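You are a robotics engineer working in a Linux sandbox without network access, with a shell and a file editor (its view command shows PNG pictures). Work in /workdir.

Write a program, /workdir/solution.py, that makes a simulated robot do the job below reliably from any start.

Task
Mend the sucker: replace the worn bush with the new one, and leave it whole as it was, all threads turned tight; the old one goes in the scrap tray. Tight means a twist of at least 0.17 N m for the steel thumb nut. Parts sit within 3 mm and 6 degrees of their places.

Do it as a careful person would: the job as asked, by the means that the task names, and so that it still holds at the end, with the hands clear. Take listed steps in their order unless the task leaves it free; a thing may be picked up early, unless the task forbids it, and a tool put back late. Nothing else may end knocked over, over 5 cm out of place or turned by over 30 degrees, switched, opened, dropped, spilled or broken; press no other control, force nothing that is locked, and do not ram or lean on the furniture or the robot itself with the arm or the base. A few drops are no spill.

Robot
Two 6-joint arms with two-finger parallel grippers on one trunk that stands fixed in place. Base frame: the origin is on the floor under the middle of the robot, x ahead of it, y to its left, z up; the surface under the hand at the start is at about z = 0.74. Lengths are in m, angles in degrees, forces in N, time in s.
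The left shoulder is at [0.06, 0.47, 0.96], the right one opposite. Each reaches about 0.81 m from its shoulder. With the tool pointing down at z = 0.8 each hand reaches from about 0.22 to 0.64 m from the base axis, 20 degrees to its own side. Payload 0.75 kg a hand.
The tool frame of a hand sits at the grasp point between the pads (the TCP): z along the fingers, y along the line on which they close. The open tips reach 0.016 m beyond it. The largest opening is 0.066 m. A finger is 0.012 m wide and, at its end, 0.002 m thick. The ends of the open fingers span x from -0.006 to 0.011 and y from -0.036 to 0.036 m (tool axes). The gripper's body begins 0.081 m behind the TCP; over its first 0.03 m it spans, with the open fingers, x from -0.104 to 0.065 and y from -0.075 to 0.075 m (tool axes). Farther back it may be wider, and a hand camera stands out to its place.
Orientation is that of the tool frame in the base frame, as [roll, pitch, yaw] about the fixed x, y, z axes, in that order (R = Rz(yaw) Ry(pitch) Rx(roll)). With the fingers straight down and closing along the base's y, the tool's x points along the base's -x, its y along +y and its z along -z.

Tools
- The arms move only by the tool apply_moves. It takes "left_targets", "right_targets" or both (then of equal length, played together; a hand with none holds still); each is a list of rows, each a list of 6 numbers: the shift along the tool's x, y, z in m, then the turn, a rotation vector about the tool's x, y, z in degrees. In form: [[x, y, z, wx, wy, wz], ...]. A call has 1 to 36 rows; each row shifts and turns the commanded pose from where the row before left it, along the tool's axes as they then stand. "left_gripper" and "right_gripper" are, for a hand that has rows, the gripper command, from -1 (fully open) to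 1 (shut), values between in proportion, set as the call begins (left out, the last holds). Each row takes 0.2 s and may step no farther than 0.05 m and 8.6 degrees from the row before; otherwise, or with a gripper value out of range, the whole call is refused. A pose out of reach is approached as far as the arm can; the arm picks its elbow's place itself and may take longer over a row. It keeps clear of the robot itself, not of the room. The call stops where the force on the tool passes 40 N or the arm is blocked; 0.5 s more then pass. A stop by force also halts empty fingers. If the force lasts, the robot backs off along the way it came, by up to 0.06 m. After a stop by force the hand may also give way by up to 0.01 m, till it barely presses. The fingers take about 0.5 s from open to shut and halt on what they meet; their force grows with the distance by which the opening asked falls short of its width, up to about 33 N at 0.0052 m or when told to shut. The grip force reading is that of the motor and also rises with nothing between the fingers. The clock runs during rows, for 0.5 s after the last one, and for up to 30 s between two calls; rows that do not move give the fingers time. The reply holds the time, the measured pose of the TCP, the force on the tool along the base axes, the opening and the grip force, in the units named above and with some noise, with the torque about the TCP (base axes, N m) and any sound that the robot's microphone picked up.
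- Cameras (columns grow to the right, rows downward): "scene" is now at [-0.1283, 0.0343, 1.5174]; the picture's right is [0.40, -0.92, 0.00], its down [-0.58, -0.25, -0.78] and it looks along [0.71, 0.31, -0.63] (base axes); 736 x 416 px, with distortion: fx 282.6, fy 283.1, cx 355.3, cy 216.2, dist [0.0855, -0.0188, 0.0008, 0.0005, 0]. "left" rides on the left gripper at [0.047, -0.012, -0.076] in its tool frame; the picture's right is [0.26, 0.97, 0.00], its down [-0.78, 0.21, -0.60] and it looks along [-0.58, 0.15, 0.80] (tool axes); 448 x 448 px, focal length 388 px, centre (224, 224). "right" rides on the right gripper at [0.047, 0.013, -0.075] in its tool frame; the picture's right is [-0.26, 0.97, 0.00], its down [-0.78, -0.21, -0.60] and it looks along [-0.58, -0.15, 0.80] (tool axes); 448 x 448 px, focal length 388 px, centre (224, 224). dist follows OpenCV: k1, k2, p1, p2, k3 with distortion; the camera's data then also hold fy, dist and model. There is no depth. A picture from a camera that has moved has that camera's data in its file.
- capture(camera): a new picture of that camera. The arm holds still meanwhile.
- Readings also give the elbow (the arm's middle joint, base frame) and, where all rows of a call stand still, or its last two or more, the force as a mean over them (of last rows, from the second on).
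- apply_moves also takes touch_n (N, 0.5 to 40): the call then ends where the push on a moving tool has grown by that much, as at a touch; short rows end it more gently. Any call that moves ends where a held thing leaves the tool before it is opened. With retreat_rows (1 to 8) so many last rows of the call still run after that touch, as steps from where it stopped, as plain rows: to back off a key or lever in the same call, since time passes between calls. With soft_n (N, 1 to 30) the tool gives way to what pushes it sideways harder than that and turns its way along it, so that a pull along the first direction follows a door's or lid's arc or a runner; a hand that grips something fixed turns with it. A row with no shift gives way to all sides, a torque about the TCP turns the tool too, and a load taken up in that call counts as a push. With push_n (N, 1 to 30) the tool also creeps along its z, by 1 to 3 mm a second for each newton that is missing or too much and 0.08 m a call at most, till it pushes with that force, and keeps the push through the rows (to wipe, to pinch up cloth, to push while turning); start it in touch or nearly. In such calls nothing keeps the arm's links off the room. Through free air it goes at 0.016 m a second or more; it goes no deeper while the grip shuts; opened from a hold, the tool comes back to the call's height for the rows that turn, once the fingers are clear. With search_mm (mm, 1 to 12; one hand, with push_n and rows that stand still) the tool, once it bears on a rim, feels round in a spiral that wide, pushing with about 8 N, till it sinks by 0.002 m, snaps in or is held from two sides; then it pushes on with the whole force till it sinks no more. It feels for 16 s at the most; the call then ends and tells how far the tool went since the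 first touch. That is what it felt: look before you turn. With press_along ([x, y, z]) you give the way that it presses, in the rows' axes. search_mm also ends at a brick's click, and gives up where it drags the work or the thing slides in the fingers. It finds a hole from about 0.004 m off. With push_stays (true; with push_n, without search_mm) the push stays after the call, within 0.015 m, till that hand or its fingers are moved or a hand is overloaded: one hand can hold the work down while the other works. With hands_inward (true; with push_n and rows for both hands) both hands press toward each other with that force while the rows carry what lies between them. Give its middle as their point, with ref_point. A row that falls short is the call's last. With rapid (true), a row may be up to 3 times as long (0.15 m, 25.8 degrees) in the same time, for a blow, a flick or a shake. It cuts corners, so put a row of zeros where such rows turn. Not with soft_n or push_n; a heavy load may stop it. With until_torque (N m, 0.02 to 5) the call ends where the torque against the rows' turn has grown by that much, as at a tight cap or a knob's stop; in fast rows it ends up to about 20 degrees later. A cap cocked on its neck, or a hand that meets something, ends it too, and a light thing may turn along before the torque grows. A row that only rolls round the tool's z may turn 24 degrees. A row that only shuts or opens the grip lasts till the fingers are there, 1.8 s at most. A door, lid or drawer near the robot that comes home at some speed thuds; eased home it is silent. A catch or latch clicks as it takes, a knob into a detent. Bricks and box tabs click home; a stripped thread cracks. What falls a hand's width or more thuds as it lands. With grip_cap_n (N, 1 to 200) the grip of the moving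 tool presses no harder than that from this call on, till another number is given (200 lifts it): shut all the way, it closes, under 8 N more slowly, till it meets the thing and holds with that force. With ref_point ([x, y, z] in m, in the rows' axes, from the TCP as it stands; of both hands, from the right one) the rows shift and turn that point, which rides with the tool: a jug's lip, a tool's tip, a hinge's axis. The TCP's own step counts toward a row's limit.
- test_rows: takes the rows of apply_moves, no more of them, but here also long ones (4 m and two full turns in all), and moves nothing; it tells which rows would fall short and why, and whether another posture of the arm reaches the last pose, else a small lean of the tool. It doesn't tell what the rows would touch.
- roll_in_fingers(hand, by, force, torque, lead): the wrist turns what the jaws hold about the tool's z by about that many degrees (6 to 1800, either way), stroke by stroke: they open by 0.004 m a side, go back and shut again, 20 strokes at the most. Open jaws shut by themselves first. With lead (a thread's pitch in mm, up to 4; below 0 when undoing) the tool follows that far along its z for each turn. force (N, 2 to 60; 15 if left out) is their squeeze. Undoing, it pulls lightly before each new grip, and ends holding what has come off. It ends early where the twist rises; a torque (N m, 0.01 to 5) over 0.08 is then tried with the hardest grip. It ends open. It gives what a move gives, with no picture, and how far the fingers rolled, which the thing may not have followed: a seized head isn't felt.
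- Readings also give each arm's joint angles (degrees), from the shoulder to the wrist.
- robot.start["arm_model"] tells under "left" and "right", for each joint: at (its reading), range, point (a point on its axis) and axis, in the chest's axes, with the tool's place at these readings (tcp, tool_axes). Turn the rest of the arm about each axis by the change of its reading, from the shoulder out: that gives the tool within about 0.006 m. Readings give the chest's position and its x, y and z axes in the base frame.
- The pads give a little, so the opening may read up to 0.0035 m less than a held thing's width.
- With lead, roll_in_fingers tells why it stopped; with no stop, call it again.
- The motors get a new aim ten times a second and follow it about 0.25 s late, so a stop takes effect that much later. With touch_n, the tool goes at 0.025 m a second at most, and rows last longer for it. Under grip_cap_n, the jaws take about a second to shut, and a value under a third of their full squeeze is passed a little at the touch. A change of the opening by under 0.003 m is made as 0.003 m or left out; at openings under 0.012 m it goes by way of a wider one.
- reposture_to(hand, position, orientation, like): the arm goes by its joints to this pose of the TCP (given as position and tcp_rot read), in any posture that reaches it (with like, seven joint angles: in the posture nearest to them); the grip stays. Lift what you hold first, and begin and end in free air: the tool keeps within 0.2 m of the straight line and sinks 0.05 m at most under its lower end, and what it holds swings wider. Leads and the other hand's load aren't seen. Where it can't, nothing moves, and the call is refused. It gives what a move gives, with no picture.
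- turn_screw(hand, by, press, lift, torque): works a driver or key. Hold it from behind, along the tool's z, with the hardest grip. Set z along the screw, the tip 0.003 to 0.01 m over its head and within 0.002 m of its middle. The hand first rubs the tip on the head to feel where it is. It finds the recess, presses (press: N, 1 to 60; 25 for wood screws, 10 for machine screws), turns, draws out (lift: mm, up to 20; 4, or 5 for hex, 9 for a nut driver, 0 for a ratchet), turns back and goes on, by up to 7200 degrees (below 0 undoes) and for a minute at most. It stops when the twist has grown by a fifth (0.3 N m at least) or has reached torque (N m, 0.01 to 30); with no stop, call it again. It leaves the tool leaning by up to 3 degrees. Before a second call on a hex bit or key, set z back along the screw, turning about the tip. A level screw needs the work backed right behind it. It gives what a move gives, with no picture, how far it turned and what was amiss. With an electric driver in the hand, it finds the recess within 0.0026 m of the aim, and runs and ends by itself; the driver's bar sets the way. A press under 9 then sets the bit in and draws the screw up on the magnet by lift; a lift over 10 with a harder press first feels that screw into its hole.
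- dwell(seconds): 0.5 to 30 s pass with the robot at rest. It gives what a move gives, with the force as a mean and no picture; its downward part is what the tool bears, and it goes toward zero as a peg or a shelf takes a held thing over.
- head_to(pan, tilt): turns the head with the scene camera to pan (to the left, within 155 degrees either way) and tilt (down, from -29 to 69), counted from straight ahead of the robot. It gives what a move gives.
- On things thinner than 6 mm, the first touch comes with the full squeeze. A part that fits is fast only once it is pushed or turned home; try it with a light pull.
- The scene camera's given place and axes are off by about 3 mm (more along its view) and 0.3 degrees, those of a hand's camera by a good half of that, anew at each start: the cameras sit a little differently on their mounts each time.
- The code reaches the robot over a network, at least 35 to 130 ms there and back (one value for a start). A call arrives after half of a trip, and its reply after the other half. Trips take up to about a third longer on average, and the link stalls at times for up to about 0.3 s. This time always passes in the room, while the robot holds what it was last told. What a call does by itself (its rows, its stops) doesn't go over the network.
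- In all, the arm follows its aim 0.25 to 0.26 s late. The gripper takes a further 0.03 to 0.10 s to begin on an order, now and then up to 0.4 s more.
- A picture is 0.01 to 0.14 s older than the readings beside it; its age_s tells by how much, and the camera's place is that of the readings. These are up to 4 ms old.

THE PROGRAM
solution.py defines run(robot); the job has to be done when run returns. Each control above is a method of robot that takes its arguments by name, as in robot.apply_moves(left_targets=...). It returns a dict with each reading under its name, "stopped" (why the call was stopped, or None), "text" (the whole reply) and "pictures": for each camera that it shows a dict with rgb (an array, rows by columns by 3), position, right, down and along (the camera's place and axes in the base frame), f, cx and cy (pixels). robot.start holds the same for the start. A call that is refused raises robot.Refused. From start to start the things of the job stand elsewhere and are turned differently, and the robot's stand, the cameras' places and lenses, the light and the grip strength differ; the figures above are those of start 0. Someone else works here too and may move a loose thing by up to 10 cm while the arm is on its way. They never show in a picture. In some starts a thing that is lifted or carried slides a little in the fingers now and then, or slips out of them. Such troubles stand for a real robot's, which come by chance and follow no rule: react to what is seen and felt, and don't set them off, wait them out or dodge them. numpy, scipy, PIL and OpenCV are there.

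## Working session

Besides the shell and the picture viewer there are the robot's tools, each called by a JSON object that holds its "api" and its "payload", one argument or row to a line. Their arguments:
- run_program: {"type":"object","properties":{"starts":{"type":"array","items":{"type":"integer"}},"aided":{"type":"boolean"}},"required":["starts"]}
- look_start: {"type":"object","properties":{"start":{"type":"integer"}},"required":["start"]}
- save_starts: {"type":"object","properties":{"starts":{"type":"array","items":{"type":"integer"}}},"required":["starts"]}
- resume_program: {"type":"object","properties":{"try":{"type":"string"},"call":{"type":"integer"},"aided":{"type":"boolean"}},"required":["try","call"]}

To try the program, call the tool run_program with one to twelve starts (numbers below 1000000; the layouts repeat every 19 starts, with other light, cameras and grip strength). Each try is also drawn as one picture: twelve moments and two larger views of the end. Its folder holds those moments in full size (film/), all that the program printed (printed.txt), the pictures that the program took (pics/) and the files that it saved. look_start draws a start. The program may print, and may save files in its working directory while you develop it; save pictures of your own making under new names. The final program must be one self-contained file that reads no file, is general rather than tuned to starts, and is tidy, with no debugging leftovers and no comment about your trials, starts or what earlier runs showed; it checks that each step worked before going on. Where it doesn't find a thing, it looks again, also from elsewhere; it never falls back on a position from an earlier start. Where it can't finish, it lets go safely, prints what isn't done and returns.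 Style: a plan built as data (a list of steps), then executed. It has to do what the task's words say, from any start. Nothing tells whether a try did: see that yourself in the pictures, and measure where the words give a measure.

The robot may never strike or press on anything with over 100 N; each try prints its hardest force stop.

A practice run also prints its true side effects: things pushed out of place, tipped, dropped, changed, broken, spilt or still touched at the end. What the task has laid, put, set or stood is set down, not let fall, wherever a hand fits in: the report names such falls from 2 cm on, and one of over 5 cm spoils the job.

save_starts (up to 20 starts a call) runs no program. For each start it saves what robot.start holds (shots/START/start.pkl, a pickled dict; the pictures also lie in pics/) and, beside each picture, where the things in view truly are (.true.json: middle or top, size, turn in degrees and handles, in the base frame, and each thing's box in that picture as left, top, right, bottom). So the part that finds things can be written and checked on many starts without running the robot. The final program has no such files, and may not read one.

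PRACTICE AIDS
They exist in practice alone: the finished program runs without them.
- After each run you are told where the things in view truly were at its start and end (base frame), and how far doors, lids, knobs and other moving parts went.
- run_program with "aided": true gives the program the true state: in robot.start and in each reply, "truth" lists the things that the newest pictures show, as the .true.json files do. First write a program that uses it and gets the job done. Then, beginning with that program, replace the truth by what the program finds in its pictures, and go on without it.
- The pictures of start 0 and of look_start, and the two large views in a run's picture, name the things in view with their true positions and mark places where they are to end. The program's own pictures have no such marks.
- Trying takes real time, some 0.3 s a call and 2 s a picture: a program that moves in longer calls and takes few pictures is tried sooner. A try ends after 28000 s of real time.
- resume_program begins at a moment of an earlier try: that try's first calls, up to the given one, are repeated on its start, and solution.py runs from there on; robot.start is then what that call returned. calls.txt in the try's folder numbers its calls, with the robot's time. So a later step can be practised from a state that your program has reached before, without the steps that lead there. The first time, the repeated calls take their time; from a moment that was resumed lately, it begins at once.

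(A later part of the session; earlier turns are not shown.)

```bash
cd /workdir && cat src/p1_shapes.py src/p1b_parts.py src/p2_vision.py
```

```text
"""Mend the sucker: strip it, swap the worn bush for the new one, and build it up again.

Lengths are in mm. The arm's readings are corrected by fitting edge models of the sucker and its
parts to the hand camera's pictures; contact is told by the hand falling behind its command.
"""
import copy
import itertools

import cv2
import numpy as np
from scipy.spatial.transform import Rotation

TABLE = 740.0
UP = np.array([0.0, 0.0, 1.0])
PADS, TIPS = np.array([2.0, 0.0, 12.0]), np.array([2.9, 0.0, 16.0])


class Trouble(Exception):
    """A step could not be done."""


class Slip(Trouble):
    """The part has left the fingers."""


# ---------------------------------------------------------------- poses

def pose(rot=np.eye(3), at=(0, 0, 0)):
    out = np.eye(4)
    out[:3, :3], out[:3, 3] = rot, at
    return out


def shift(x=0.0, y=0.0, z=0.0):
    return pose(at=(x, y, z))


def expm(vector):
    return cv2.Rodrigues(np.asarray(vector, float))[0]


def logm(rot):
    return Rotation.from_matrix(rot).as_rotvec()


def yawed(degrees, at=(0, 0, 0)):
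    return pose(expm(UP * np.radians(degrees)), at)


def yaw_of(frame):
    return np.degrees(np.arctan2(frame[1, 0], frame[0, 0]))


def wrap(degrees, period=360):
    return (degrees + period / 2) % period - period / 2


def inv(frame):
    return pose(frame[:3, :3].T, -frame[:3, :3].T @ frame[:3, 3])


def apply(frame, points):
    return points @ frame[:3, :3].T + frame[:3, 3]


def twist(step, about):
    """The motion by step (shift, rotation vector) about a point."""
    rot = expm(step[3:])
    return pose(rot, about - rot @ about + step[:3])


def nudged(frame, step):
    """The frame moved by step (shift, rotation vector in world axes) about its own origin."""
    return pose(expm(step[3:]) @ frame[:3, :3], frame[:3, 3] + step[:3])


def gap(to, start):
    """The step that takes start to `to`, as nudged uses it."""
    return np.r_[to[:3, 3] - start[:3, 3], logm(to[:3, :3] @ start[:3, :3].T)]


def leaning(lean):
    """Tool axes with the fingers down and leaning by so many degrees toward +x, camera behind."""
    return expm([0, -np.radians(lean), 0]) @ np.diag([-1.0, 1.0, -1.0])


def cross_matrix(v):
    return np.cross(np.eye(3), v)


# ---------------------------------------------------------------- shapes
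# A shape tells which points are inside it, and lists its edges as rows (point, direction).
# Its pieces are the corners of convex bodies that make up its silhouette.

def circle(x, z, radius, step=1.5):
    a = np.linspace(0, 2 * np.pi, max(14, int(2 * np.pi * radius / step)), endpoint=False)
    return np.c_[x + radius * np.cos(a), radius * np.sin(a), 0 * a + z, -np.sin(a), np.cos(a), 0 * a]


def line(a, b, step=2.5):
    a, b = np.array(a, float), np.array(b, float)
    length = np.linalg.norm(b - a)
    n = max(2, int(length / step))
    return np.c_[a + np.outer((np.arange(n) + 0.5) / n, b - a), np.tile((b - a) / length, (n, 1))]


def moved_edges(frame, edges):
    return np.c_[apply(frame, edges[:, :3]), edges[:, 3:] @ frame[:3, :3].T]


class Round:
    """A turned shape: (radius, height) from the foot up, with a bore, standing at x."""

    def __init__(self, profile, bore=0.0, x=0.0, mouth=None):
        self.r, self.z = np.array(profile, float).T
        self.bore, self.x = bore, x
        self.mouth = self.z[-1] if mouth is None else mouth

    def inside(self, points, margin=0.25):
        r, z = np.hypot(points[..., 0] - self.x, points[..., 1]), points[..., 2]
        outer = np.minimum(np.interp(z - margin, self.z, self.r), np.interp(z + margin, self.z, self.r))
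        inner = self.bore + margin if self.bore else -1
        if self.mouth < self.z[-1]:
            inner = np.interp(z + margin, [self.mouth, self.z[-1]], [inner, self.r[-1] - 1])
        return (z > self.z[0] + margin) & (z < self.z[-1] - margin) & (r < outer - margin) & (r > inner)

    def edges(self, eye):
        out = [circle(self.x, z, r) for r, z in zip(self.r, self.z)]
        if self.bore:
            out += [circle(self.x, z, self.bore, 1.0) for z in (self.z[0], self.mouth)]
        away, bearing = np.hypot(eye[0] - self.x, eye[1]), np.arctan2(eye[1], eye[0] - self.x)
        for r0, r1, z0, z1 in zip(self.r, self.r[1:], self.z, self.z[1:]):
            if z1 - z0 < 1.5:
                continue
            k = (r0 + (r1 - r0) * (eye[2] - z0) / (z1 - z0)) / away
            if abs(k) < 0.98:
                for a in (bearing + np.arccos(k), bearing - np.arccos(k)):
                    c, s = np.cos(a), np.sin(a)
                    out.append(line([self.x + r0 * c, r0 * s, z0], [self.x + r1 * c, r1 * s, z1], 1.2))
        return out

    def pieces(self):
        rims = [circle(self.x, z, r, 3)[:, :3] for r, z in zip(self.r, self.z)]
        return [np.vstack(pair) for pair in zip(rims, rims[1:])]


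class Block:
    """A box about the z axis, with upright holes (x, radius)."""

    def __init__(self, half_x, half_y, foot, top, holes=()):
        self.low, self.high = np.array([-half_x, -half_y, foot]), np.array([half_x, half_y, top])
        self.holes = holes

    def inside(self, points, margin=0.25):
        out = ((points > self.low + margin) & (points < self.high - margin)).all(-1)
        for x, radius in self.holes:
            out &= np.hypot(points[..., 0] - x, points[..., 1]) > radius + margin
        return out

    def edges(self, eye):
        (x0, y0, foot), (x1, y1, top) = self.low, self.high
        corners = [(x0, y0), (x1, y0), (x1, y1), (x0, y1)]
        out = [circle(x, top, radius, 1.0) for x, radius in self.holes]
        for p, q in zip(corners, corners[1:] + corners[:1]):
            out += [line([*p, foot], [*q, foot]), line([*p, top], [*q, top]), line([*p, foot], [*p, top])]
        return out

    def pieces(self):
        return [np.array(list(itertools.product(*zip(self.low, self.high))))]


class Laid:
    """A shape in another pose."""

    def __init__(self, shape, frame):
        self.shape, self.frame = shape, frame

    def inside(self, points):
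        return self.shape.inside(apply(inv(self.frame), points))

    def edges(self, eye):
        return [moved_edges(self.frame, np.vstack(self.shape.edges(apply(inv(self.frame), eye))))]

    def pieces(self):
        return [apply(self.frame, piece) for piece in self.shape.pieces()]


class Outline:
    """Bare edges, given by their ends; they hide nothing."""

    def __init__(self, lines, step=2.0):
        self.lines = [line(a, b, step) for a, b in lines]

    def inside(self, points):
        return np.zeros(points.shape[:-1], bool)

    def edges(self, eye):
        return self.lines

    def pieces(self):
        return []


def loop(corners):
    return Outline(zip(corners, corners[1:] + corners[:1]))


def finger_corners(width, side, back=-55.0):
    """Corners of one finger in the tool frame: four at its tip, four farther back."""
    tip = np.array([[7.6, 0, 16], [7.6, 3.6, 16], [-1.8, 0, 16], [-1.8, 3.6, 16]])
    root = np.array([[15.1, 3.5, -20], [15.1, 18.5, -20], [-14.7, 3.5, -20], [-14.7, 18.5, -20]])
    corners = np.vstack([tip, tip + (root - tip) * (16 - back) / 36])
    return (corners + [0, width / 2, 0]) * [1, side, 1]


def finger_outline(width):
    both = [finger_corners(width, side, -20.0) for side in (-1, 1)]
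    return Outline([(c[i], c[j]) for c in both for i, j in ((1, 5), (2, 6), (0, 2))], 1.0)



# ---------------------------------------------------------------- colours

def ratios(rgb):
    """Red over green and green over blue, as logarithms."""
    logs = np.log(np.asarray(rgb, np.float32) + 8)
    return logs[..., 0] - logs[..., 1], logs[..., 1] - logs[..., 2]


def red(rgb):
    warm, yellow = ratios(rgb)
    return (warm > 0.45) & (yellow < 0.6 * warm)


def blue(rgb):
    warm, yellow = ratios(rgb)
    return (warm + yellow < -0.45) & (yellow < -0.15)


def brass(rgb):
    warm, yellow = ratios(rgb)
    glinting = (np.asarray(rgb)[..., 0] > 245) & (yellow > 0.25)
    return ((yellow > 0.4) & (warm > 0.05) | glinting) & (warm < 0.8 * yellow)


def brown(rgb):
    warm, yellow = ratios(rgb)
    return (warm + yellow > 0.3) & (np.asarray(rgb)[..., 0] < 120) & ~red(rgb)


def plain(rgb):
    return ~(red(rgb) | blue(rgb) | brass(rgb))


# ---------------------------------------------------------------- the sucker and its parts
# The sucker's frame: on the bench under the piston, x along the cover plate, the label facing -y.
# A part's frame: at the middle of its foot.

STUD_X, STUD_TOP, PISTON_TOP, THREAD_LENGTH, THREAD_PITCH = 45.0, 78.6, 109.0, 6.0, 1.0
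BODY = [Block(59.8, 24, 16.7, 50, [(0, 12.5)]), Block(64.2, 27.2, 0, 16.7), Block(86.5, 11.5, 0, 6.2),
        loop([(-35, -24.1, 23), (35, -24.1, 23), (35, -24.1, 43), (-35, -24.1, 43)])]
BODY += [Round([(6.9, 50), (6.9, 60.4), (2.8, 60.5), (2.8, STUD_TOP - 0.9), (1.9, STUD_TOP)], x=x)
         for x in (-STUD_X, STUD_X)]
PISTON = Round([(6, 14), (6, 68.6), (5, 69.6), (4, 69.7), (4, 92), (3, 93)])
CUP = Round([(9.3, 0), (9.3, 10), (16, 15), (16, 16.6)], 4.0, mouth=12.2)
RING = Round([(9.05, 0), (9.05, 13.2)], 4.3)
NUT = Round([(9.7, 0), (11.8, 1), (11.8, 12.1)], 3.1)
PLATE = Block(58, 19, 0, 7.6, [(0, 10.5), (-STUD_X, 3.5), (STUD_X, 3.5)])
BUSH = Round([(12, 0), (12, 12), (17, 12.1), (17, 22.1), (9.9, 22.2), (9.9, 30)], 6.5)

# The tilts of its axis at which a shape can lie on the bench.
TILTS = {CUP: (66, -66, -180), RING: (-90,), NUT: (90, -90, -180), BUSH: (67, -67, 90, -90, 132, -132, -180)}

# What the hand has to keep clear of: (x, y, half length, half width, rounding, top).
BODY_BULK = [(0, 0, 64, 27, 0, 17), (0, 0, 87, 12, 0, 11), (0, 0, 60, 24, 0, 50), (0, 0, 2, 36, 4, 42)]
BODY_BULK += [(x, 0, 0, 0, radius, top) for x in (-STUD_X, STUD_X) for radius, top in ((7, 61), (3, 79))]
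BULKS = {PISTON: [(0, 0, 0, 0, 6, 70), (0, 0, 0, 0, 4, 93)], PLATE: [(0, 0, 58, 19, 0, 8)]}
TRAY_BULK = [(0, 0, 0, 0, 75, 26)]
DECOY_BULK = [(0, 0, 0, 0, 10, 90)]
TRAY_FLOOR = TABLE + 4

# The fingers open so much wider than a part. A crowded bush is taken by its neck, a crowded plate near an end.
GAPE, NECK_LEVEL, NECK_OPENING, PLATE_END = 15.0, 27.0, 31.0, 42.0
SQUASHED_CUP = 12.0


class Part:
    """A part and how it is handled.

    level is the height at which the pads take it, seat its place on the sucker and pin the height
    of what it slides over there. swing is how far the hand may be turned from the sucker's x axis.
    A firm part is known to sit still on the sucker, and serves as a landmark. A lost one has been
    dropped, and of a doubtful one it has yet to be seen from near by which way up it is.
    """

    def __init__(self, name, form, colour, width, level, seat, pin, swing, force, wiggle):
        self.name, self.form, self.colour, self.width, self.level = name, form, colour, width, level
        self.seat, self.pin, self.swing, self.force, self.wiggle = seat, pin, swing, force, wiggle
        self.tilts = (0, *TILTS.get(form, ()))
        self.place, self.last_known, self.decoys = None, None, []
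        self.mounted = self.firm = self.lost = self.doubtful = False
        self.lay(0)

    def lay(self, tilt, crowded=0):
        """Take the part as lying with its axis tilted so far toward +x; its frame stays level.

        A crowded part is gripped in any way that will get it out; the sign tells the plate's end.
        """
        form = self.form
        outline = np.vstack(form.edges(np.array([50.0, 0, 1000])))[:, :3]
        self.tilt, self.rest, self.crowded = tilt, np.eye(4), crowded
        self.grip, self.opening, self.waist = UP * self.level, self.width + GAPE, self.width
        if tilt:
            turn = pose(expm([0, np.radians(tilt), 0])) @ shift(z=-self.level)
            self.rest = shift(z=-apply(turn, outline)[:, 2].min()) @ turn
            self.grip = UP * max(8, self.level if tilt == -180 else apply(self.rest, self.grip)[2])
        elif crowded and form is BUSH:
            self.grip, self.opening = UP * NECK_LEVEL, NECK_OPENING
        if form is PLATE:
            self.grip[0] = PLATE_END * crowded
        elif form is CUP:
            self.waist = SQUASHED_CUP
        elif crowded:
            self.waist = min(2 * form.r.min(), form.z[-1])
        outline = apply(self.rest, outline)
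        self.shapes = [Laid(form, self.rest)]
        self.round = form is not PLATE and (tilt % 180 == 0 or bool(crowded))
        self.height, self.radius = outline[:, 2].max(), np.hypot(*outline[:, :2].T).max()
        self.middle = UP * self.height / 2
        self.bulk = BULKS.get(form, [(0, 0, 0, 0, self.radius, self.height)])

    def standing(self):
        """A copy of the part as it is when upright."""
        other = copy.copy(self)
        other.lay(0)
        return other

    def hold(self, lean):
        """The part's pose in the tool frame when it is taken with the fingers leaning so."""
        rot = leaning(lean)
        return inv(pose(rot, self.grip - rot @ PADS))

    def face(self):
        """Points just under the part's upper side."""
        form = self.form
        if form is PLATE:
            return np.array([(x, y, self.height) for x in range(-50, 51, 10) for y in (-14, 14)], float)
        rings = [circle(0, z, (np.interp(z, form.z, form.r) + form.bore) / 2)[:, :3]
                 for z in np.linspace(form.z[0] + 2, form.z[-1] - 2, 3)]
        points = apply(self.rest, np.vstack(rings))
        return points[points[:, 2] >= np.percentile(points[:, 2], 75)]


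def make_parts():
    parts = [Part("piston", PISTON, plain, 8, 88, shift(z=16), 50, 90, 12, 8),
             Part("cup", CUP, red, 32, 12, shift(z=99), PISTON_TOP, 90, 32, 0),
             Part("ring", RING, plain, 18, 8, shift(z=85.6), PISTON_TOP, 90, 10, 8),
             Part("first nut", NUT, plain, 23.6, 7.5, shift(-STUD_X, 0, 68.1), STUD_TOP, 35, 2.5, 0),
             Part("second nut", NUT, plain, 23.6, 7.5, shift(STUD_X, 0, 68.1), STUD_TOP, 35, 2.5, 0),
             Part("plate", PLATE, blue, 38, 5.5, shift(z=60.5), STUD_TOP, 0, 12, 1.5),
             Part("worn bush", BUSH, brown, 34, 19.5, shift(z=38), PISTON_TOP, 50, 30, 8),
             Part("new bush", BUSH, brass, 34, 19.5, shift(z=38), PISTON_TOP, 50, 26, 8)]
    return {part.name: part for part in parts}


def hand_points(opening, camera):
    """Points on the fingers and on the underside of the gripper and its camera, in the tool frame."""
    corners = [finger_corners(opening, side, -48.0) for side in (-1, 1)]
    ends = np.vstack([np.stack([c[:4], c[4:]], 1) for c in corners])
    ends = np.vstack([ends, (ends[[0, 1, 4, 5]] + ends[[2, 3, 6, 7]]) / 2])
    limit = np.array([25, opening / 2 + 22, 50])
    points = [np.clip(np.linspace(tip, root, 15), -limit, limit) for tip, root in ends]
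    for x, y, half_x, half_y, z in ((0, 0, 18, 75, -72), (*1.08 * camera[:2], 12, 12, -72), (-61, 0, 42, 21, -90)):
        points.append([(x + dx, y + dy, z) for dx in range(-half_x, half_x + 1, 6) for dy in range(-half_y, half_y + 1, 6)])
    return np.vstack(points)


def distance_to(points, obstacles):
    """How far each point is outside the nearest of the obstacles, given as (bulk, place)."""
    out = np.full(len(points), np.inf)
    for bulk, place in obstacles:
        local = apply(inv(place), points)
        for x, y, half_x, half_y, rounding, top in bulk:
            beyond = np.abs(local[:, :2] - [x, y]) - [half_x, half_y]
            aside = np.hypot(*np.maximum(beyond, 0).T) + np.minimum(beyond.max(1), 0) - rounding
            beyond = np.c_[aside, local[:, 2] - top]
            out = np.minimum(out, np.hypot(*np.maximum(beyond, 0).T) + np.minimum(beyond.max(1), 0))
    return out

# ---------------------------------------------------------------- fitting shapes to a picture

RAY_STEPS = np.cumsum(np.linspace(0.5, 3.5, 64))
DIRECTIONS = np.arange(12) * np.pi / 12
MARGIN = 80


def camera_pose(picture):
    axes = np.array([picture["right"], picture["down"], picture["along"]]).T
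    return pose(Rotation.from_matrix(axes).as_matrix(), 1000 * np.array(picture["position"]))


def brightened(rgb):
    """The picture with a dark exposure made up for."""
    return cv2.convertScaleAbs(rgb, alpha=float(np.clip(100 / (np.percentile(rgb, 80) + 1), 1, 6)))


class Fit:
    """Where a thing lies in the camera's frame, and how sure that is.

    score is the share of its edges that were found, least the same for the worst direction of edges,
    and cover how well its silhouette matches a patch of its colour.
    """

    def __init__(self, frame, score=0.0, least=0.0, count=0, information=np.zeros((6, 6))):
        self.frame, self.score, self.least, self.count, self.information = frame, score, least, count, information
        self.merit, self.cover = score * np.sqrt(count), 0.0


class View:
    """One picture of a hand camera."""

    def __init__(self, picture):
        self.rgb = brightened(picture["rgb"])
        self.f, self.centre = picture["f"], np.array([picture["cx"], picture["cy"]]) - 0.5
        self.smooth = cv2.GaussianBlur(self.rgb.astype(np.float32), (0, 0), 0.7)
        slopes = np.linalg.norm(cv2.Sobel(self.smooth, cv2.CV_32F, 1, 0), axis=2) / 8 / np.sqrt(3)
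        self.faint = max(2.5, 8 * np.percentile(slopes, 30))
        self.hidden = np.zeros(self.rgb.shape[:2], np.uint8)
        self.camera = camera_pose(picture)
        self.maps, self.anchored = None, False

    def project(self, points):
        return points[..., :2] / points[..., 2:] * self.f + self.centre

    def ground_at(self, pixel, height):
        """The point at a height that shows at a pixel."""
        ray = self.camera[:3, :3] @ np.r_[(pixel - self.centre) / self.f, 1]
        return self.camera[:3, 3] + ray * (height - self.camera[2, 3]) / min(ray[2], -1e-3)

    def ground_points(self, height, step):
        """Points at a height, so many pixels apart, that are near enough to show a part."""
        rows, columns = (range(step // 2, size, step) for size in self.hidden.shape)
        points = [self.ground_at(np.array([x, y]), height) for y in rows for x in columns]
        return [point for point in points if np.linalg.norm(point - self.camera[:3, 3]) < 450]

    def lacks(self, points, colour, solids):
        """Whether many of the visible points (camera frame) have not got a colour."""
        x, y = np.round(self.project(points[self.unblocked(points, solids)])).astype(int).T
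        return colour(self.smooth[y, x]).sum() < 0.55 * len(x)

    def hide_fingers(self, tool, width):
        for side in (-1, 1):
            corners = self.project(apply(tool, finger_corners(width, side))).astype(np.int32)
            cv2.fillConvexPoly(self.hidden, cv2.convexHull(corners), 1)
        self.hidden = cv2.dilate(self.hidden, np.ones((7, 7), np.uint8))

    def unblocked(self, points, solids):
        """Which points (camera frame) are in the picture, with no finger or solid before them."""
        pixels = self.project(points)
        ok = (points[:, 2] > 20) & (pixels > 4).all(1) & (pixels < np.array(self.hidden.shape[::-1]) - 5).all(1)
        ok[ok] = self.hidden[pixels[ok, 1].astype(int), pixels[ok, 0].astype(int)] == 0
        seen = points[ok]
        rays = seen[:, None] * np.maximum(1 - RAY_STEPS / np.linalg.norm(seen, axis=1)[:, None], 0.05)[..., None]
        free = np.ones(len(seen), bool)
        for shapes, frame in solids:
            local = apply(inv(frame), rays)
            for shape in shapes:
                free &= ~shape.inside(local).any(1)
        ok[ok] = free
        return ok

    def edges(self, group, frame, others=()):
        """The visible edges of a group of (shapes, place in the group) that lies at frame."""
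        rows = []
        for shapes, place in group:
            eye = inv(frame @ place)[:3, 3]
            rows.append(moved_edges(place, np.vstack([edge for shape in shapes for edge in shape.edges(eye)])))
        rows = np.vstack(rows)
        solids = [(shapes, frame @ place) for shapes, place in group] + list(others)
        return rows[self.unblocked(apply(frame, rows[:, :3]), solids)]

    def across(self, edges, frame):
        """Edge points in the camera's frame, their pixels, and the unit normals in the picture."""
        points = apply(frame, edges[:, :3])
        pixels = self.project(points)
        along = self.project(points + 0.1 * edges[:, 3:] @ frame[:3, :3].T) - pixels
        along /= np.linalg.norm(along, axis=1)[:, None] + 1e-12
        return points, pixels, np.c_[-along[:, 1], along[:, 0]]

    def steps_across(self, pixels, normals, reach):
        """Offsets along the normals at which the colour steps, and the weight (0 to 1) of each."""
        s = np.arange(-reach - 1.5, reach + 1.6, 0.5)
        profile = 0
        for k in (-1.2, 0, 1.2):
            at = (pixels + k * normals[:, ::-1] * [1, -1])[:, None] + s[:, None] * normals[:, None]
            at = at.astype(np.float32)
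            profile = profile + cv2.remap(self.smooth, at[..., 0], at[..., 1], cv2.INTER_CUBIC,
                                          borderMode=cv2.BORDER_REPLICATE) / 3
        slope = np.linalg.norm(profile[:, 2:] - profile[:, :-2], axis=2) / np.sqrt(3)
        a, b, c = slope[:, :-2], slope[:, 1:-1], slope[:, 2:]
        peak = (b > a) & (b >= c) & (b > self.faint / 2)
        offsets = s[2:-2] + peak * 0.25 * (a - c) / np.minimum(a - 2 * b + c, -1e-6)
        return offsets, peak * b ** 2 / (b ** 2 + self.faint ** 2)

    def refine(self, edges, frame, prior, stiffness, about, scales):
        """Pull the edges onto the picture's, at ever finer scales, against a spring to the prior."""
        for scale in scales:
            points, pixels, normals = self.across(edges, frame)
            offsets, strength = self.steps_across(pixels, normals, max(2, int(2 * scale + 0.5)))
            by_point = np.c_[normals * self.f, -(normals * (pixels - self.centre)).sum(1)] / points[:, 2:]
            by_point = by_point @ frame[:3, :3]
            jacobian = np.c_[by_point, np.cross(edges[:, :3] - about, by_point)]
            moved = inv(prior) @ frame
            stretch = np.r_[apply(moved, about) - about, logm(moved[:3, :3])]
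            step = np.zeros(6)
            for _ in range(4):
                weights = strength * np.exp(-0.5 * ((offsets - (jacobian @ step)[:, None]) / scale) ** 2)
                total = weights.sum(1) + 1e-9
                trust = total / (total + 0.25) / (4 * max(scale, 1.0) ** 2)
                information = jacobian.T @ (jacobian * trust[:, None])
                pull = jacobian.T @ (trust * (weights * offsets).sum(1) / total)
                step = np.linalg.solve(information + stiffness, pull - stiffness @ stretch)
            frame = frame @ twist(step, about)
        found = weights.max(1)
        facing = (normals @ [np.cos(DIRECTIONS), np.sin(DIRECTIONS)]) ** 8 + 1e-6
        return Fit(frame, found.mean(), (found @ facing / facing.sum(0)).min(), len(edges), information)

    def edge_maps(self):
        """Blurred maps of edge strength for twelve directions, with a blank margin."""
        if self.maps is None:
            gx, gy = (cv2.Sobel(self.smooth, cv2.CV_32F, *d) / 8 for d in ((1, 0), (0, 1)))
            power = (gx ** 2 + gy ** 2).mean(2)
            self.maps = []
            for a in DIRECTIONS:
                share = ((gx * np.cos(a) + gy * np.sin(a)) ** 2).mean(2) / (power + 1e-3)
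                strength = (share ** 4 * power / (power + self.faint ** 2) * (self.hidden == 0)).astype(np.float32)
                strength = cv2.GaussianBlur(strength, (0, 0), 2) - cv2.GaussianBlur(strength, (0, 0), 12)
                self.maps.append(np.pad(strength, MARGIN))
        return self.maps

    def best_shift(self, edges, frame, reach):
        """The merit and the size of the shift in the picture that lays the edges best."""
        _, pixels, normals = self.across(edges, frame)
        maps = [edge_map[MARGIN - reach:, MARGIN - reach:] for edge_map in self.edge_maps()]
        bins = np.round(np.arctan2(normals[:, 1], normals[:, 0]) / (np.pi / 12)).astype(int) % 12
        merit = np.zeros((reach + 1, reach + 1))
        for (x, y), k in zip(np.round(pixels).astype(int), bins):
            if 0 <= x < self.hidden.shape[1] and 0 <= y < self.hidden.shape[0]:
                merit += maps[k][y:y + 2 * reach + 1:2, x:x + 2 * reach + 1:2]
        row, column = np.unravel_index(merit.argmax(), merit.shape)
        return merit.max(), 2 * np.array([column, row]) - reach

    def guesses(self, edges, frame, about, reach, swing):
        """Likely poses round frame: nearer, farther, rolled, and shifted by up to reach pixels."""
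        middle = apply(frame, about)
        sight = middle / np.linalg.norm(middle)
        found = []
        for roll in (-4, 0, 4) if swing else (0,):
            for far in (-0.1, -0.05, 0, 0.05, 0.1) if swing else (0,):
                trial = twist(np.r_[middle * far, np.radians(roll) * sight], middle) @ frame
                merit, by = self.best_shift(edges[::1 + len(edges) // 400], trial, reach)
                ray = np.r_[(self.project(middle) + by - self.centre) / self.f, 1]
                found.append((merit, pose(expm(np.cross(sight, ray / np.linalg.norm(ray)))) @ trial))
        return [trial for _, trial in sorted(found, key=lambda pair: -pair[0])[:4]]

    def fit(self, group, prior, spread, about, others=(), reach=0, swing=False):
        """Find a group near its prior pose; spread is that pose's covariance about a point of it."""
        stiffness, about = np.linalg.inv(spread), np.array(about, float)
        edges = self.edges(group, prior, others)
        best = Fit(prior)
        if len(edges) < 20:
            return best
        for frame in [prior] + (self.guesses(edges, prior, about, reach, swing) if reach else []):
            found = Fit(frame)
            for scales in ((5, 4, 3, 2) if swing else (3, 2), (2, 1.5, 1, 1, 0.7, 0.7)):
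                edges = self.edges(group, found.frame, others)
                found = self.refine(edges, found.frame, prior, stiffness, about, scales) \
                    if len(edges) >= 20 else Fit(frame)
            if found.merit > 1.02 * best.merit:
                best = found
        return best


class Patches:
    """The patches of one colour in a view, and how much of the view is open to show them."""

    def __init__(self, view, colour, solids):
        self.view = view
        mask = cv2.morphologyEx(colour(view.smooth).astype(np.uint8), cv2.MORPH_OPEN, np.ones((3, 3), np.uint8))
        for hole in cv2.findContours(mask, cv2.RETR_LIST, cv2.CHAIN_APPROX_SIMPLE)[0]:
            if cv2.contourArea(hole) < 2000:
                cv2.fillPoly(mask, [hole], 1)
        self.mask = (mask > view.hidden).astype(np.float32)
        blocked = self.drawn(sum((self.outlines(*solid) for solid in solids), []), 0, mask.shape)
        self.open = np.maximum(self.mask, 1 - np.maximum(blocked, view.hidden))

    def outlines(self, shapes, frame):
        pieces = [apply(frame, piece) for shape in shapes for piece in shape.pieces()]
        return [self.view.project(piece) for piece in pieces if piece[:, 2].min() > 30]

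    @staticmethod
    def drawn(outlines, corner, size):
        out = np.zeros(size, np.float32)
        for outline in outlines:
            cv2.fillConvexPoly(out, cv2.convexHull((16 * (outline - corner)).astype(np.int32)), 1, shift=4)
        return out

    def near(self, pixel, reach):
        x, y = np.round(pixel).astype(int)
        return self.mask[max(0, y - reach):max(0, y + reach), max(0, x - reach):max(0, x + reach)].sum() > 100

    def cover(self, shapes, frame, reach=0):
        """How well a silhouette matches a patch (0 to 1) at the best shift in the picture, and that shift."""
        outlines = self.outlines(shapes, frame)
        if not outlines:
            return 0.0, np.zeros(2)
        low, high = np.vstack(outlines).min(0).astype(int) - 8, np.vstack(outlines).max(0).astype(int) + 8
        inner = self.drawn(outlines, low, (high - low)[::-1])
        rim = cv2.dilate(inner, np.ones((15, 15), np.uint8)) - inner
        shown, patch = (cv2.warpAffine(image, np.c_[np.eye(2), reach - low], tuple((high - low + 2 * reach).tolist()))
                        for image in (self.open, self.mask))
        hit, area, spill = (cv2.matchTemplate(image, template, cv2.TM_CCORR)
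                            for image, template in ((patch, inner), (shown, inner), (patch, rim)))
        share = hit / (np.maximum(area, 0.4 * inner.sum()) + spill)
        row, column = np.unravel_index(share.argmax(), share.shape)
        return float(share.max()), np.array([column, row]) - reach


def spread_of(shifts, turns):
    return np.diag(np.r_[shifts, np.radians(turns)] ** 2)
```

```bash
cd /workdir && cat src/p2b_scene.py src/p3_arm.py
```

```text
# ---------------------------------------------------------------- the scene camera

class Scene:
    """One picture of the scene camera, resampled as maps of level planes."""

    CELL = 3.0
    GRID = np.stack(np.meshgrid(np.arange(120, 900, CELL), np.arange(-450, 700, CELL), indexing="ij"), -1)

    def __init__(self, picture):
        self.rgb, self.camera = brightened(picture["rgb"]), camera_pose(picture)
        self.lens = np.array([[picture["f"], 0, picture["cx"] - 0.5],
                              [0, picture.get("fy", picture["f"]), picture["cy"] - 0.5], [0, 0, 1]])
        self.distortion = np.array(picture.get("dist", np.zeros(5)), float)

    def colours(self, points):
        """The colours seen at a two-dimensional array of points."""
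        seen = apply(inv(self.camera), points.reshape(-1, 3))
        pixels = cv2.projectPoints(seen, np.zeros(3), np.zeros(3), self.lens, self.distortion)[0]
        pixels = pixels.reshape(*points.shape[:2], 2).astype(np.float32)
        return cv2.remap(self.rgb, pixels[..., 0], pixels[..., 1], cv2.INTER_LINEAR)

    def plane(self, height):
        return self.colours(np.dstack([self.GRID, np.full(self.GRID.shape[:2], TABLE + height)]))

    def patches(self, colour, height, least, most):
        """The points of each patch of a colour whose area on a plane lies between two bounds."""
        count, labels, stats, _ = cv2.connectedComponentsWithStats(colour(self.plane(height)).astype(np.uint8))
        return [self.GRID[labels == k] for k in range(1, count) if least < stats[k, 4] * self.CELL ** 2 < most]

    def suckers(self):
        """Likely poses of the sucker, the best first: a red cup over a blue plate."""
        plate = np.array([(x, y, z) for x in range(-56, 57, 8) for y, z in ((-19, 63), (-15, 68), (15, 68))], float)
        beside = np.array([(x, y, 66) for x in range(-56, 57, 16) for y in (-32, 30)] +
                          [(x, y, 66) for x in (-68, 68) for y in range(-16, 17, 8)], float)
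        found = []
        for cup in self.patches(red, 112, 300, 2500):
            places = [yawed(yaw, [*cup.mean(0) + (x, y), TABLE])
                      for yaw in range(-180, 0, 2) for x in (-6, -3, 0, 3, 6) for y in (-6, -3, 0, 3, 6)]
            inner, outer = (np.clip(-sum(ratios(self.colours(np.array([apply(p, points) for p in places])))), 0, 1)
                            for points in (plate, beside))
            merit = inner.mean(1) - outer.mean(1)
            found.append((merit.max(), places[merit.argmax()]))
        return [place for merit, place in sorted(found, key=lambda pair: -pair[0]) if merit > 0.1]

    def trays(self):
        """Places of red patches of the scrap tray's size, the largest first."""
        patches = sorted(self.patches(red, 14, 6000, 25000), key=len, reverse=True)
        middles = [cv2.minAreaRect(patch.astype(np.float32))[0] for patch in patches]
        return [shift(x, y, TABLE) for x, y in middles]

    def places(self, colour, least, most):
        """Places of small things of a colour on the bench."""
        return [shift(*patch.mean(0), TABLE) for patch in self.patches(colour, 20, least, most)]

    def room(self):
        """For each cell of the grid, how far the bare bench reaches round it."""
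        logs = np.log(cv2.medianBlur(self.plane(0), 5).astype(np.float32) + 8)
        smooth = np.linalg.norm([cv2.Sobel(logs, cv2.CV_32F, *d) / 8 for d in ((1, 0), (0, 1))], axis=(0, 3)) < 0.045
        count, labels = cv2.connectedComponents(smooth.astype(np.uint8), connectivity=4)
        ahead = (np.abs(self.GRID - [400, 150]) < [130, 250]).all(2) & smooth
        bench = labels == np.bincount(labels[ahead], minlength=1).argmax()
        count, labels, stats, _ = cv2.connectedComponentsWithStats((~bench).astype(np.uint8))
        bench |= stats[labels, 4] < 30
        return cv2.distanceTransform(np.pad(bench, 1).astype(np.uint8), cv2.DIST_L2, 5)[1:-1, 1:-1] * self.CELL

# ---------------------------------------------------------------- the arm

JOINTS = [0, 1, 3, 4, 5, 6]
FULL_OPENING = 66.0
TRAVEL_HEIGHT = TABLE + 170
SINKING_LAG = np.radians([0, 0.2, 0.1, 0, 0, 0])
FRICTION, BACKLASH = 8.5, 24.0
LARGEST_LAG = np.radians([0.7, 11, 8, 1.3, 1.1, 2.5])
DEAD_ZONE = np.radians([0.04, 0.05, 0.08, 0.15, 0.12, 0.3])
BREAKAWAY = np.radians([0.1, 0.7, 0.4, 0.15, 0.3, 0.2])
STIFFNESS = 1000 * np.array([43, 265, 227, 10.6, 37, 8.5])
FREE_READING = {1: -8.5, -1: 5.0}
GEARING = {1: np.array([1, 2.2, 2.2, 1, 1, 1]), -1: np.ones(6)}
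FORCE_LIMIT = 38.0
ASTRAY = 25.0
LOCAL_ERROR = spread_of([1.0] * 3, [0.3] * 3)
MOVE_ERROR = spread_of([0.3] * 3, [0.1] * 3)


class Chain:
    """The arm's kinematics, as its motors read."""

    def __init__(self, start, side):
        model = start["arm_model"][side]
        chest = pose(np.array(start["chest axes"]).T, 1000 * np.array(start["chest position"]))
        self.home = np.radians(model["at"])[JOINTS]
        self.limits = np.radians(model["range"])[JOINTS]
        self.points = apply(chest, 1000 * np.array(model["point"])[JOINTS])
        axes = np.array(model["axis"])[JOINTS] @ chest[:3, :3].T
        self.axes = axes / np.linalg.norm(axes, axis=1)[:, None]
        self.tool = chest @ pose(Rotation.from_matrix(np.array(model["tool_axes"]).T).as_matrix(),
                                 1000 * np.array(model["tcp"]))
        self.shoulder = self.points[1]
        self.wrist = apply(inv(self.tool), self.points[4])
        self.length = np.linalg.norm(self.points[[1, 4]] - self.points[2], axis=1).sum()

    def forward(self, angles):
        """The tool's pose and its Jacobian."""
        frame, axes, points = np.eye(4), [], []
        for axis, point, turn in zip(self.axes, self.points, angles - self.home):
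            axes.append(frame[:3, :3] @ axis)
            points.append(apply(frame, point))
            frame = frame @ twist(np.r_[0, 0, 0, axis * turn], point)
        frame = frame @ self.tool
        return frame, np.vstack([np.cross(axes, frame[:3, 3] - points).T, np.transpose(axes)])

    def inverse(self, target, angles):
        scale = np.r_[1, 1, 1, 300, 300, 300]
        for _ in range(40):
            frame, jacobian = self.forward(angles)
            miss, jacobian = gap(target, frame) * scale, jacobian * scale[:, None]
            if np.abs(miss).max() < 0.005:
                break
            step = np.linalg.solve(jacobian.T @ jacobian + np.eye(6), jacobian.T @ miss)
            angles = angles + step * min(1, 0.3 / np.abs(step).max())
        return angles

    def spare(self, tool):
        """By how much the wrist could go farther out before the arm is stretched."""
        arm = apply(tool, self.wrist) - self.shoulder
        distance = np.linalg.norm(arm)
        bend = max(np.radians(7), np.radians(11.5) - np.arcsin(arm[2] / distance))
        return self.length * np.cos(bend) - distance

    def wrist_bend(self, tool):
        """By about how many degrees the fingers point below or beside the forearm; at zero the wrist flips over."""
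        arm = apply(tool, self.wrist) - self.shoulder
        distance = np.linalg.norm(arm)
        slope = np.arcsin(arm[2] / distance) - np.arccos(min(1, distance / self.length))
        forearm = expm(UP * np.arctan2(arm[1], arm[0])) @ expm([0, -slope, 0])
        _, beside, above = tool[:3, 2] @ forearm
        return np.degrees(max(-above, 0.6 * abs(beside) - 0.8 * above))

    def within_reach(self, tool):
        """The pose itself, or the pose drawn in toward the shoulder till the arm reaches it."""
        inward = (self.shoulder - apply(tool, self.wrist)) * [1, 1, 0]
        for _ in range(4):
            tool = shift(*inward / np.linalg.norm(inward) * max(0, -self.spare(tool))) @ tool
        return tool


class Arm:
    """One arm. Poses given to it and told by it are true ones, as far as its camera has shown.

    The error of its readings is kept in a Kalman filter: an offset of each joint, a misplacement
    of the world about `anchor`, and a rest that holds only near the last picture.
    """

    def __init__(self, robot, side):
        self.robot, self.side = robot, side
        self.chain = Chain(robot.start, side)
        self.sounds = ""
        self.take(robot.start)
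        self.command, self.rows = self.read, 0
        self.opening, self.holding = FULL_OPENING, False
        self.anchor, self.last_seen = np.zeros(3), self.read
        self.error = np.zeros(18)
        self.spread = np.diag(np.r_[np.full(6, np.radians(2)), 6, 6, 3, np.radians([0.3, 0.3, 3]),
                                    np.sqrt(np.diag(LOCAL_ERROR))] ** 2)
        self.mount = inv(self.read) @ camera_pose(robot.start["pictures"][side])

    def take(self, reply):
        self.reply = reply
        self.sounds += str(reply.get("heard") or "")
        turn = Rotation.from_euler("xyz", reply[self.side + "_tcp_rot"], degrees=True)
        self.read = pose(turn.as_matrix(), 1000 * np.array(reply[self.side + "_position"]))
        self.angles = self.chain.inverse(self.read, np.radians(reply[self.side + "_joint angles"])[JOINTS])
        self.width = 1000 * reply[self.side + "_gripper_width"]

    # -- readings and truth

    def nearness(self, read):
        step = gap(read, self.last_seen)
        return np.exp(-(np.linalg.norm(step[:3]) + 150 * np.linalg.norm(step[3:])) / 200)

    def sensitivity(self, read):
        """How the filter's state moves the tool at a read pose."""
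        jacobian = self.chain.forward(self.chain.inverse(self.chain.within_reach(read), self.angles))[1]
        world = np.eye(6)
        world[:3, 3:] = -cross_matrix(read[:3, 3] - self.anchor)
        return np.hstack([jacobian, world, self.nearness(read) * np.eye(6)])

    @property
    def tool(self):
        return nudged(self.read, self.sensitivity(self.read) @ self.error)

    def reading_for(self, tool):
        read = tool
        for _ in range(2):
            read = nudged(tool, -self.sensitivity(read) @ self.error)
        return read

    def doubt(self):
        """Move the filter on to the present pose; gives the covariance of the tool's pose."""
        keep = np.r_[np.ones(12), np.full(6, self.nearness(self.read))]
        self.error, self.spread = self.error * keep, self.spread * np.outer(keep, keep)
        self.spread[12:, 12:] += (1 - keep[-1] ** 2) * LOCAL_ERROR + MOVE_ERROR
        self.last_seen = self.read
        h = self.sensitivity(self.read)
        return h @ self.spread @ h.T

    def learn(self, tool, information):
        """Take in a tool pose that was fitted with the filter's own prediction as its prior."""
        h = self.sensitivity(self.read)
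        prior = h @ self.spread @ h.T
        gain = self.spread @ h.T @ np.linalg.inv(prior)
        self.error = self.error + gain @ (gap(tool, self.read) - h @ self.error)
        self.spread = self.spread - gain @ (prior - np.linalg.inv(np.linalg.inv(prior) + information)) @ gain.T

    def shed_world_error(self):
        """Drop the level misplacement of the world; gives the motion that makes up for it."""
        level = self.error[6:12] * [1, 1, 0, 0, 0, 1]
        self.error[6:12] -= level
        return twist(-level, self.anchor)

    def look(self):
        view = View(self.robot.capture(camera=self.side)["pictures"][self.side])
        view.hide_fingers(inv(self.mount), self.width)
        view.camera = self.tool @ self.mount
        return view

    def find_mount(self):
        """Correct the camera's place on the hand by where it sees the open fingers."""
        view = View(self.robot.capture(camera=self.side)["pictures"][self.side])
        found = view.fit([([finger_outline(self.width)], np.eye(4))], inv(self.mount),
                         spread_of([2, 2, 2], [0.05] * 3), (0, 0, 10), reach=24, swing=True)
        if found.score > 0.6:
            self.mount = inv(found.frame)
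        return found.score > 0.6

    # -- moving

    def send(self, commands, opening=None, **options):
        """Play command poses, one a row; an early stop leaves the command where the hand is."""
        while commands:
            rows = []
            for command in commands[:36]:
                step = inv(self.command) @ command
                rows.append([*(step[:3, 3] / 1000).tolist(), *np.degrees(logm(step[:3, :3])).tolist()])
                self.command, self.rows = command, self.rows + 1
            if opening is not None:
                self.opening = float(np.clip(opening, 0, FULL_OPENING))
                options[self.side + "_gripper"] = 1 - 2 * self.opening / FULL_OPENING
            self.take(self.robot.apply_moves(**{self.side + "_targets": rows}, **options))
            stopped = self.reply["stopped"]
            if stopped or "push_n" in options or "out of reach" in self.reply["text"]:
                self.relax()
            if self.holding and (self.width < 1 or "left the tool" in str(stopped)):
                self.holding = False
                raise Slip("the part has left the fingers")
            if stopped:
                return False
            commands = commands[36:] and self.straight(self.command, commands[36], 30) + commands[37:]
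        return True

    def relax(self):
        """Take the strain out of all joints. This also makes the command a known one again."""
        self.command, self.rows = self.chain.within_reach(self.chain.forward(self.angles - self.sag)[0]), 0
        turn = Rotation.from_matrix(self.command[:3, :3]).as_euler("xyz", degrees=True)
        try:
            self.take(self.robot.reposture_to(hand=self.side, position=(self.command[:3, 3] / 1000).tolist(),
                                              orientation=turn.tolist(), like=self.reply[self.side + "_joint angles"]))
        except self.robot.Refused:
            self.command = self.read

    def refresh(self):
        """Keep the small errors of many rows from adding up in the command."""
        if self.rows > 50:
            self.relax()

    def press(self, force, rows=6, **options):
        """Let the arm press straight down by itself."""
        self.send([self.command] * rows, push_n=force, press_along=(-UP @ self.tool[:3, :3]).tolist(), **options)

    def straight(self, start, end, stride):
        step = gap(end, start)
        n = int(np.ceil(max(np.linalg.norm(step[:3]) / stride, np.degrees(np.linalg.norm(step[3:])) / 7, 0.1)))
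        return [self.chain.within_reach(nudged(start, step * (k + 1) / n)) for k in range(n)]

    def command_for(self, tool):
        read = self.chain.within_reach(self.reading_for(tool))
        return self.chain.forward(self.chain.inverse(read, self.angles) - SINKING_LAG)[0]

    def move_by(self, x=0.0, y=0.0, z=0.0, stride=10, **options):
        return self.send(self.straight(self.command, shift(x, y, z) @ self.command, stride), **options)

    def travel(self, tool, height=TRAVEL_HEIGHT, **options):
        """Go up, across above everything, and down to a pose, so that friction always holds the arm back alike."""
        self.refresh()
        end = self.command_for(tool)
        lift = height - (self.tool[2, 3] - self.read[2, 3])
        tops = [shift(z=max(least, lift - c[2, 3])) @ c for c, least in ((self.command, 0), (end, BACKLASH))]
        rows = self.straight(self.command, tops[0], 20)
        tops = [self.chain.within_reach(top) for top in tops]
        a, b = (self.chain.inverse(top, self.angles) for top in tops)
        b[3:] = wrap(b[3:] if b[4] > 0 else b[3:] * [1, -1, 1] + [np.pi, 0, np.pi], 2 * np.pi)
        step = gap(tops[1], tops[0])
        n = 1 + int(max(np.linalg.norm(step[:3]) / 25, np.degrees(np.abs(b - a).max()) / 4,
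                        np.degrees(np.linalg.norm(step[3:])) / 5))
        for k in range(1, n + 1):
            row = self.chain.forward(a + (b - a) * k / n)[0]
            rows.append(self.chain.within_reach(shift(z=max(0, lift - row[2, 3])) @ row))
        rows += self.straight(shift(z=tops[1][2, 3] - end[2, 3]) @ end, end, 15)
        if not self.send(rows, **options):
            raise Trouble(f"the {self.side} hand was stopped on its way")

    def grip(self, opening, rows=3, **options):
        self.send([self.command] * rows, opening, **options)

    def miss(self, tool, point):
        """How far a point that rides with the tool is from where the pose would put it."""
        return apply(tool, point) - apply(self.tool, point)

    def bearing(self, point=PADS):
        """The joint offsets with which the hand pulls a point straight up with one newton."""
        frame, jacobian = self.chain.forward(self.angles)
        return jacobian.T @ np.r_[UP, np.cross(frame[:3, :3] @ point, UP)] / STIFFNESS

    @property
    def sag(self):
        """How far the joints hang behind their aims when their friction bears nothing."""
        reach = np.linalg.norm(self.read[:2, 3] - self.chain.shoulder[:2])
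        return np.radians([0, 0.0024 * reach, 0.4, 0, 0, 0])

    def aims(self):
        return self.chain.inverse(self.command, self.angles)

    def effort(self):
        """The upward pull, in newtons, that the shoulder spends on its friction and on the work."""
        return (self.aims() + self.sag - self.angles)[1] / self.bearing()[1]

    def twisting(self):
        """The clockwise twist, in N m, that the wrist spends on its friction and on the work."""
        by_lag = np.radians(yaw_of(inv(self.read) @ self.command)) * STIFFNESS[5] / 1000
        return (by_lag - self.read[:3, 2] @ self.reply[self.side + "_torque"]) / 2

    def angles_for(self, tool):
        return self.chain.inverse(self.chain.within_reach(self.reading_for(tool)), self.angles)

    def drive(self, aims, rows=1, wait=0, **options):
        """Take the command to these joint angles, after so many rows of standing still."""
        start = self.aims()
        rows = max(rows, int(np.ceil(np.max(np.degrees(np.abs(aims - start)) / [2, 2, 3, 4, 4, 8]))))
        path = [self.chain.forward(start + (aims - start) * (k + 1) / rows)[0] for k in range(rows)]
        return self.send([self.command] * wait + path, **options)

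    def roll(self, degrees, rise=0.0, wait=0, **options):
        """Roll the hand; positive is clockwise as seen from above."""
        n = int(np.ceil(abs(degrees) / 23))
        rows = [shift(z=rise * k / n) @ self.command @ yawed(degrees * k / n) for k in range(1, n + 1)]
        return self.send([self.command] * wait + rows, **options)

    def roll_to(self, tool, opening):
        """Set the fingers, then roll to a pose near by, with no strain in the joints."""
        self.refresh()
        end = self.chain.forward(self.angles_for(tool) - self.sag)[0]
        degrees = yaw_of(inv(self.command) @ end)
        n = int(np.ceil(abs(degrees) / 23))
        rolls = [end @ yawed(degrees * (k / n - 1)) for k in range(1, n + 1)]
        return self.send([self.command] + self.straight(self.command, end @ yawed(-degrees), 5) + rolls, opening)

    def held_back(self, aims):
        """Aims with the weak joints kept near where they are, so that nothing is forced sideways."""
        return np.clip(aims, self.angles - self.sag - LARGEST_LAG, self.angles - self.sag + LARGEST_LAG)

    def settle(self, tool, point=PADS, level=1.8, tries=5):
        """Work a point of the hand onto the upright through its place in a pose.

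        The fine work is left to the two wrist joints, each pushed on a little till it slips.
        """
        for _ in range(tries):
            miss = self.miss(tool, point)
            if not level < np.hypot(*miss[:2]) < ASTRAY:
                break
            aims = self.aims()
            if np.hypot(*miss[:2]) > 5:
                need = self.angles_for(shift(z=-miss[2]) @ tool) - self.angles
                way = np.sign(need) * (np.abs(need) > 2 * DEAD_ZONE)
                aims += 0.7 * need + way * np.maximum(0, BREAKAWAY - way * (aims + self.sag - self.angles))
            else:
                jacobian = self.chain.forward(self.angles)[1][:2, 3:5]
                need = np.linalg.solve(jacobian, miss[:2])
                wanted = np.abs(need) * np.linalg.norm(jacobian, axis=0) > 0.65 * level
                aims[3:5] += wanted * np.sign(need) * np.maximum(0.7 * np.abs(need), np.radians(0.12))
            self.drive(self.held_back(aims))

    def creep(self, tool, point=PADS, force=5.0, stride=3.0, wiggle=0.0, near=0.6):
        """Work straight up or down to a pose with at most this force beyond the arm's friction.

        Gives the distance that is left. A wiggle of the wrist keeps a sliding part from jamming.
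        """
        self.refresh()
        way = 1 if self.miss(tool, point)[2] > 0 else -1
        aims = self.aims() + way * max(0, FRICTION - 3.5 - way * self.effort()) * self.bearing(point)
        progress, turned, idle = stride, 0.0, 0
        for _ in range(int(2 * abs(self.miss(tool, point)[2]) / stride + force) + 20):
            left = way * self.miss(tool, point)[2]
            if np.hypot(*self.miss(tool, point)[:2]) > ASTRAY:
                raise Trouble(f"the {self.side} hand has been forced off its way")
            if left <= near or idle >= 2:
                break
            here = shift(z=-way * left) @ tool
            step = min(stride, 0.5 + 0.7 * left)
            rest = self.angles_for(here)
            ahead = self.angles_for(shift(z=way * step) @ here) - rest
            share = np.clip(progress / step, 0, 1)
            reading = self.reply[self.side + "_ft_force"]
            load = min(way * (FREE_READING[way] - reading[2]), (way * self.effort() - FRICTION - 1.5) / GEARING[way][1])
            room = min(force - load, FORCE_LIMIT - np.linalg.norm(reading))
            astray = rest - self.angles
            astray[5] += turned
            aims += 0.6 * (share if load > 2 else 1) * astray * (np.abs(astray) > DEAD_ZONE)
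            push = way * GEARING[way] * min(1.1 * step * (1 - share), room)
            aims = self.held_back(aims) + ahead * share + push * self.bearing(point)
            swing = -np.radians(wiggle) * (np.sign(turned) or 1) - turned
            aims[5], turned = aims[5] + swing, turned + swing
            if not self.drive(aims, 1 + int(step / 3.1)):
                break
            progress = left - way * self.miss(tool, point)[2]
            idle = idle + 1 if room < 1 and progress < 0.3 else 0
        if turned:
            self.roll(np.degrees(turned))
        return way * self.miss(tool, point)[2]
```

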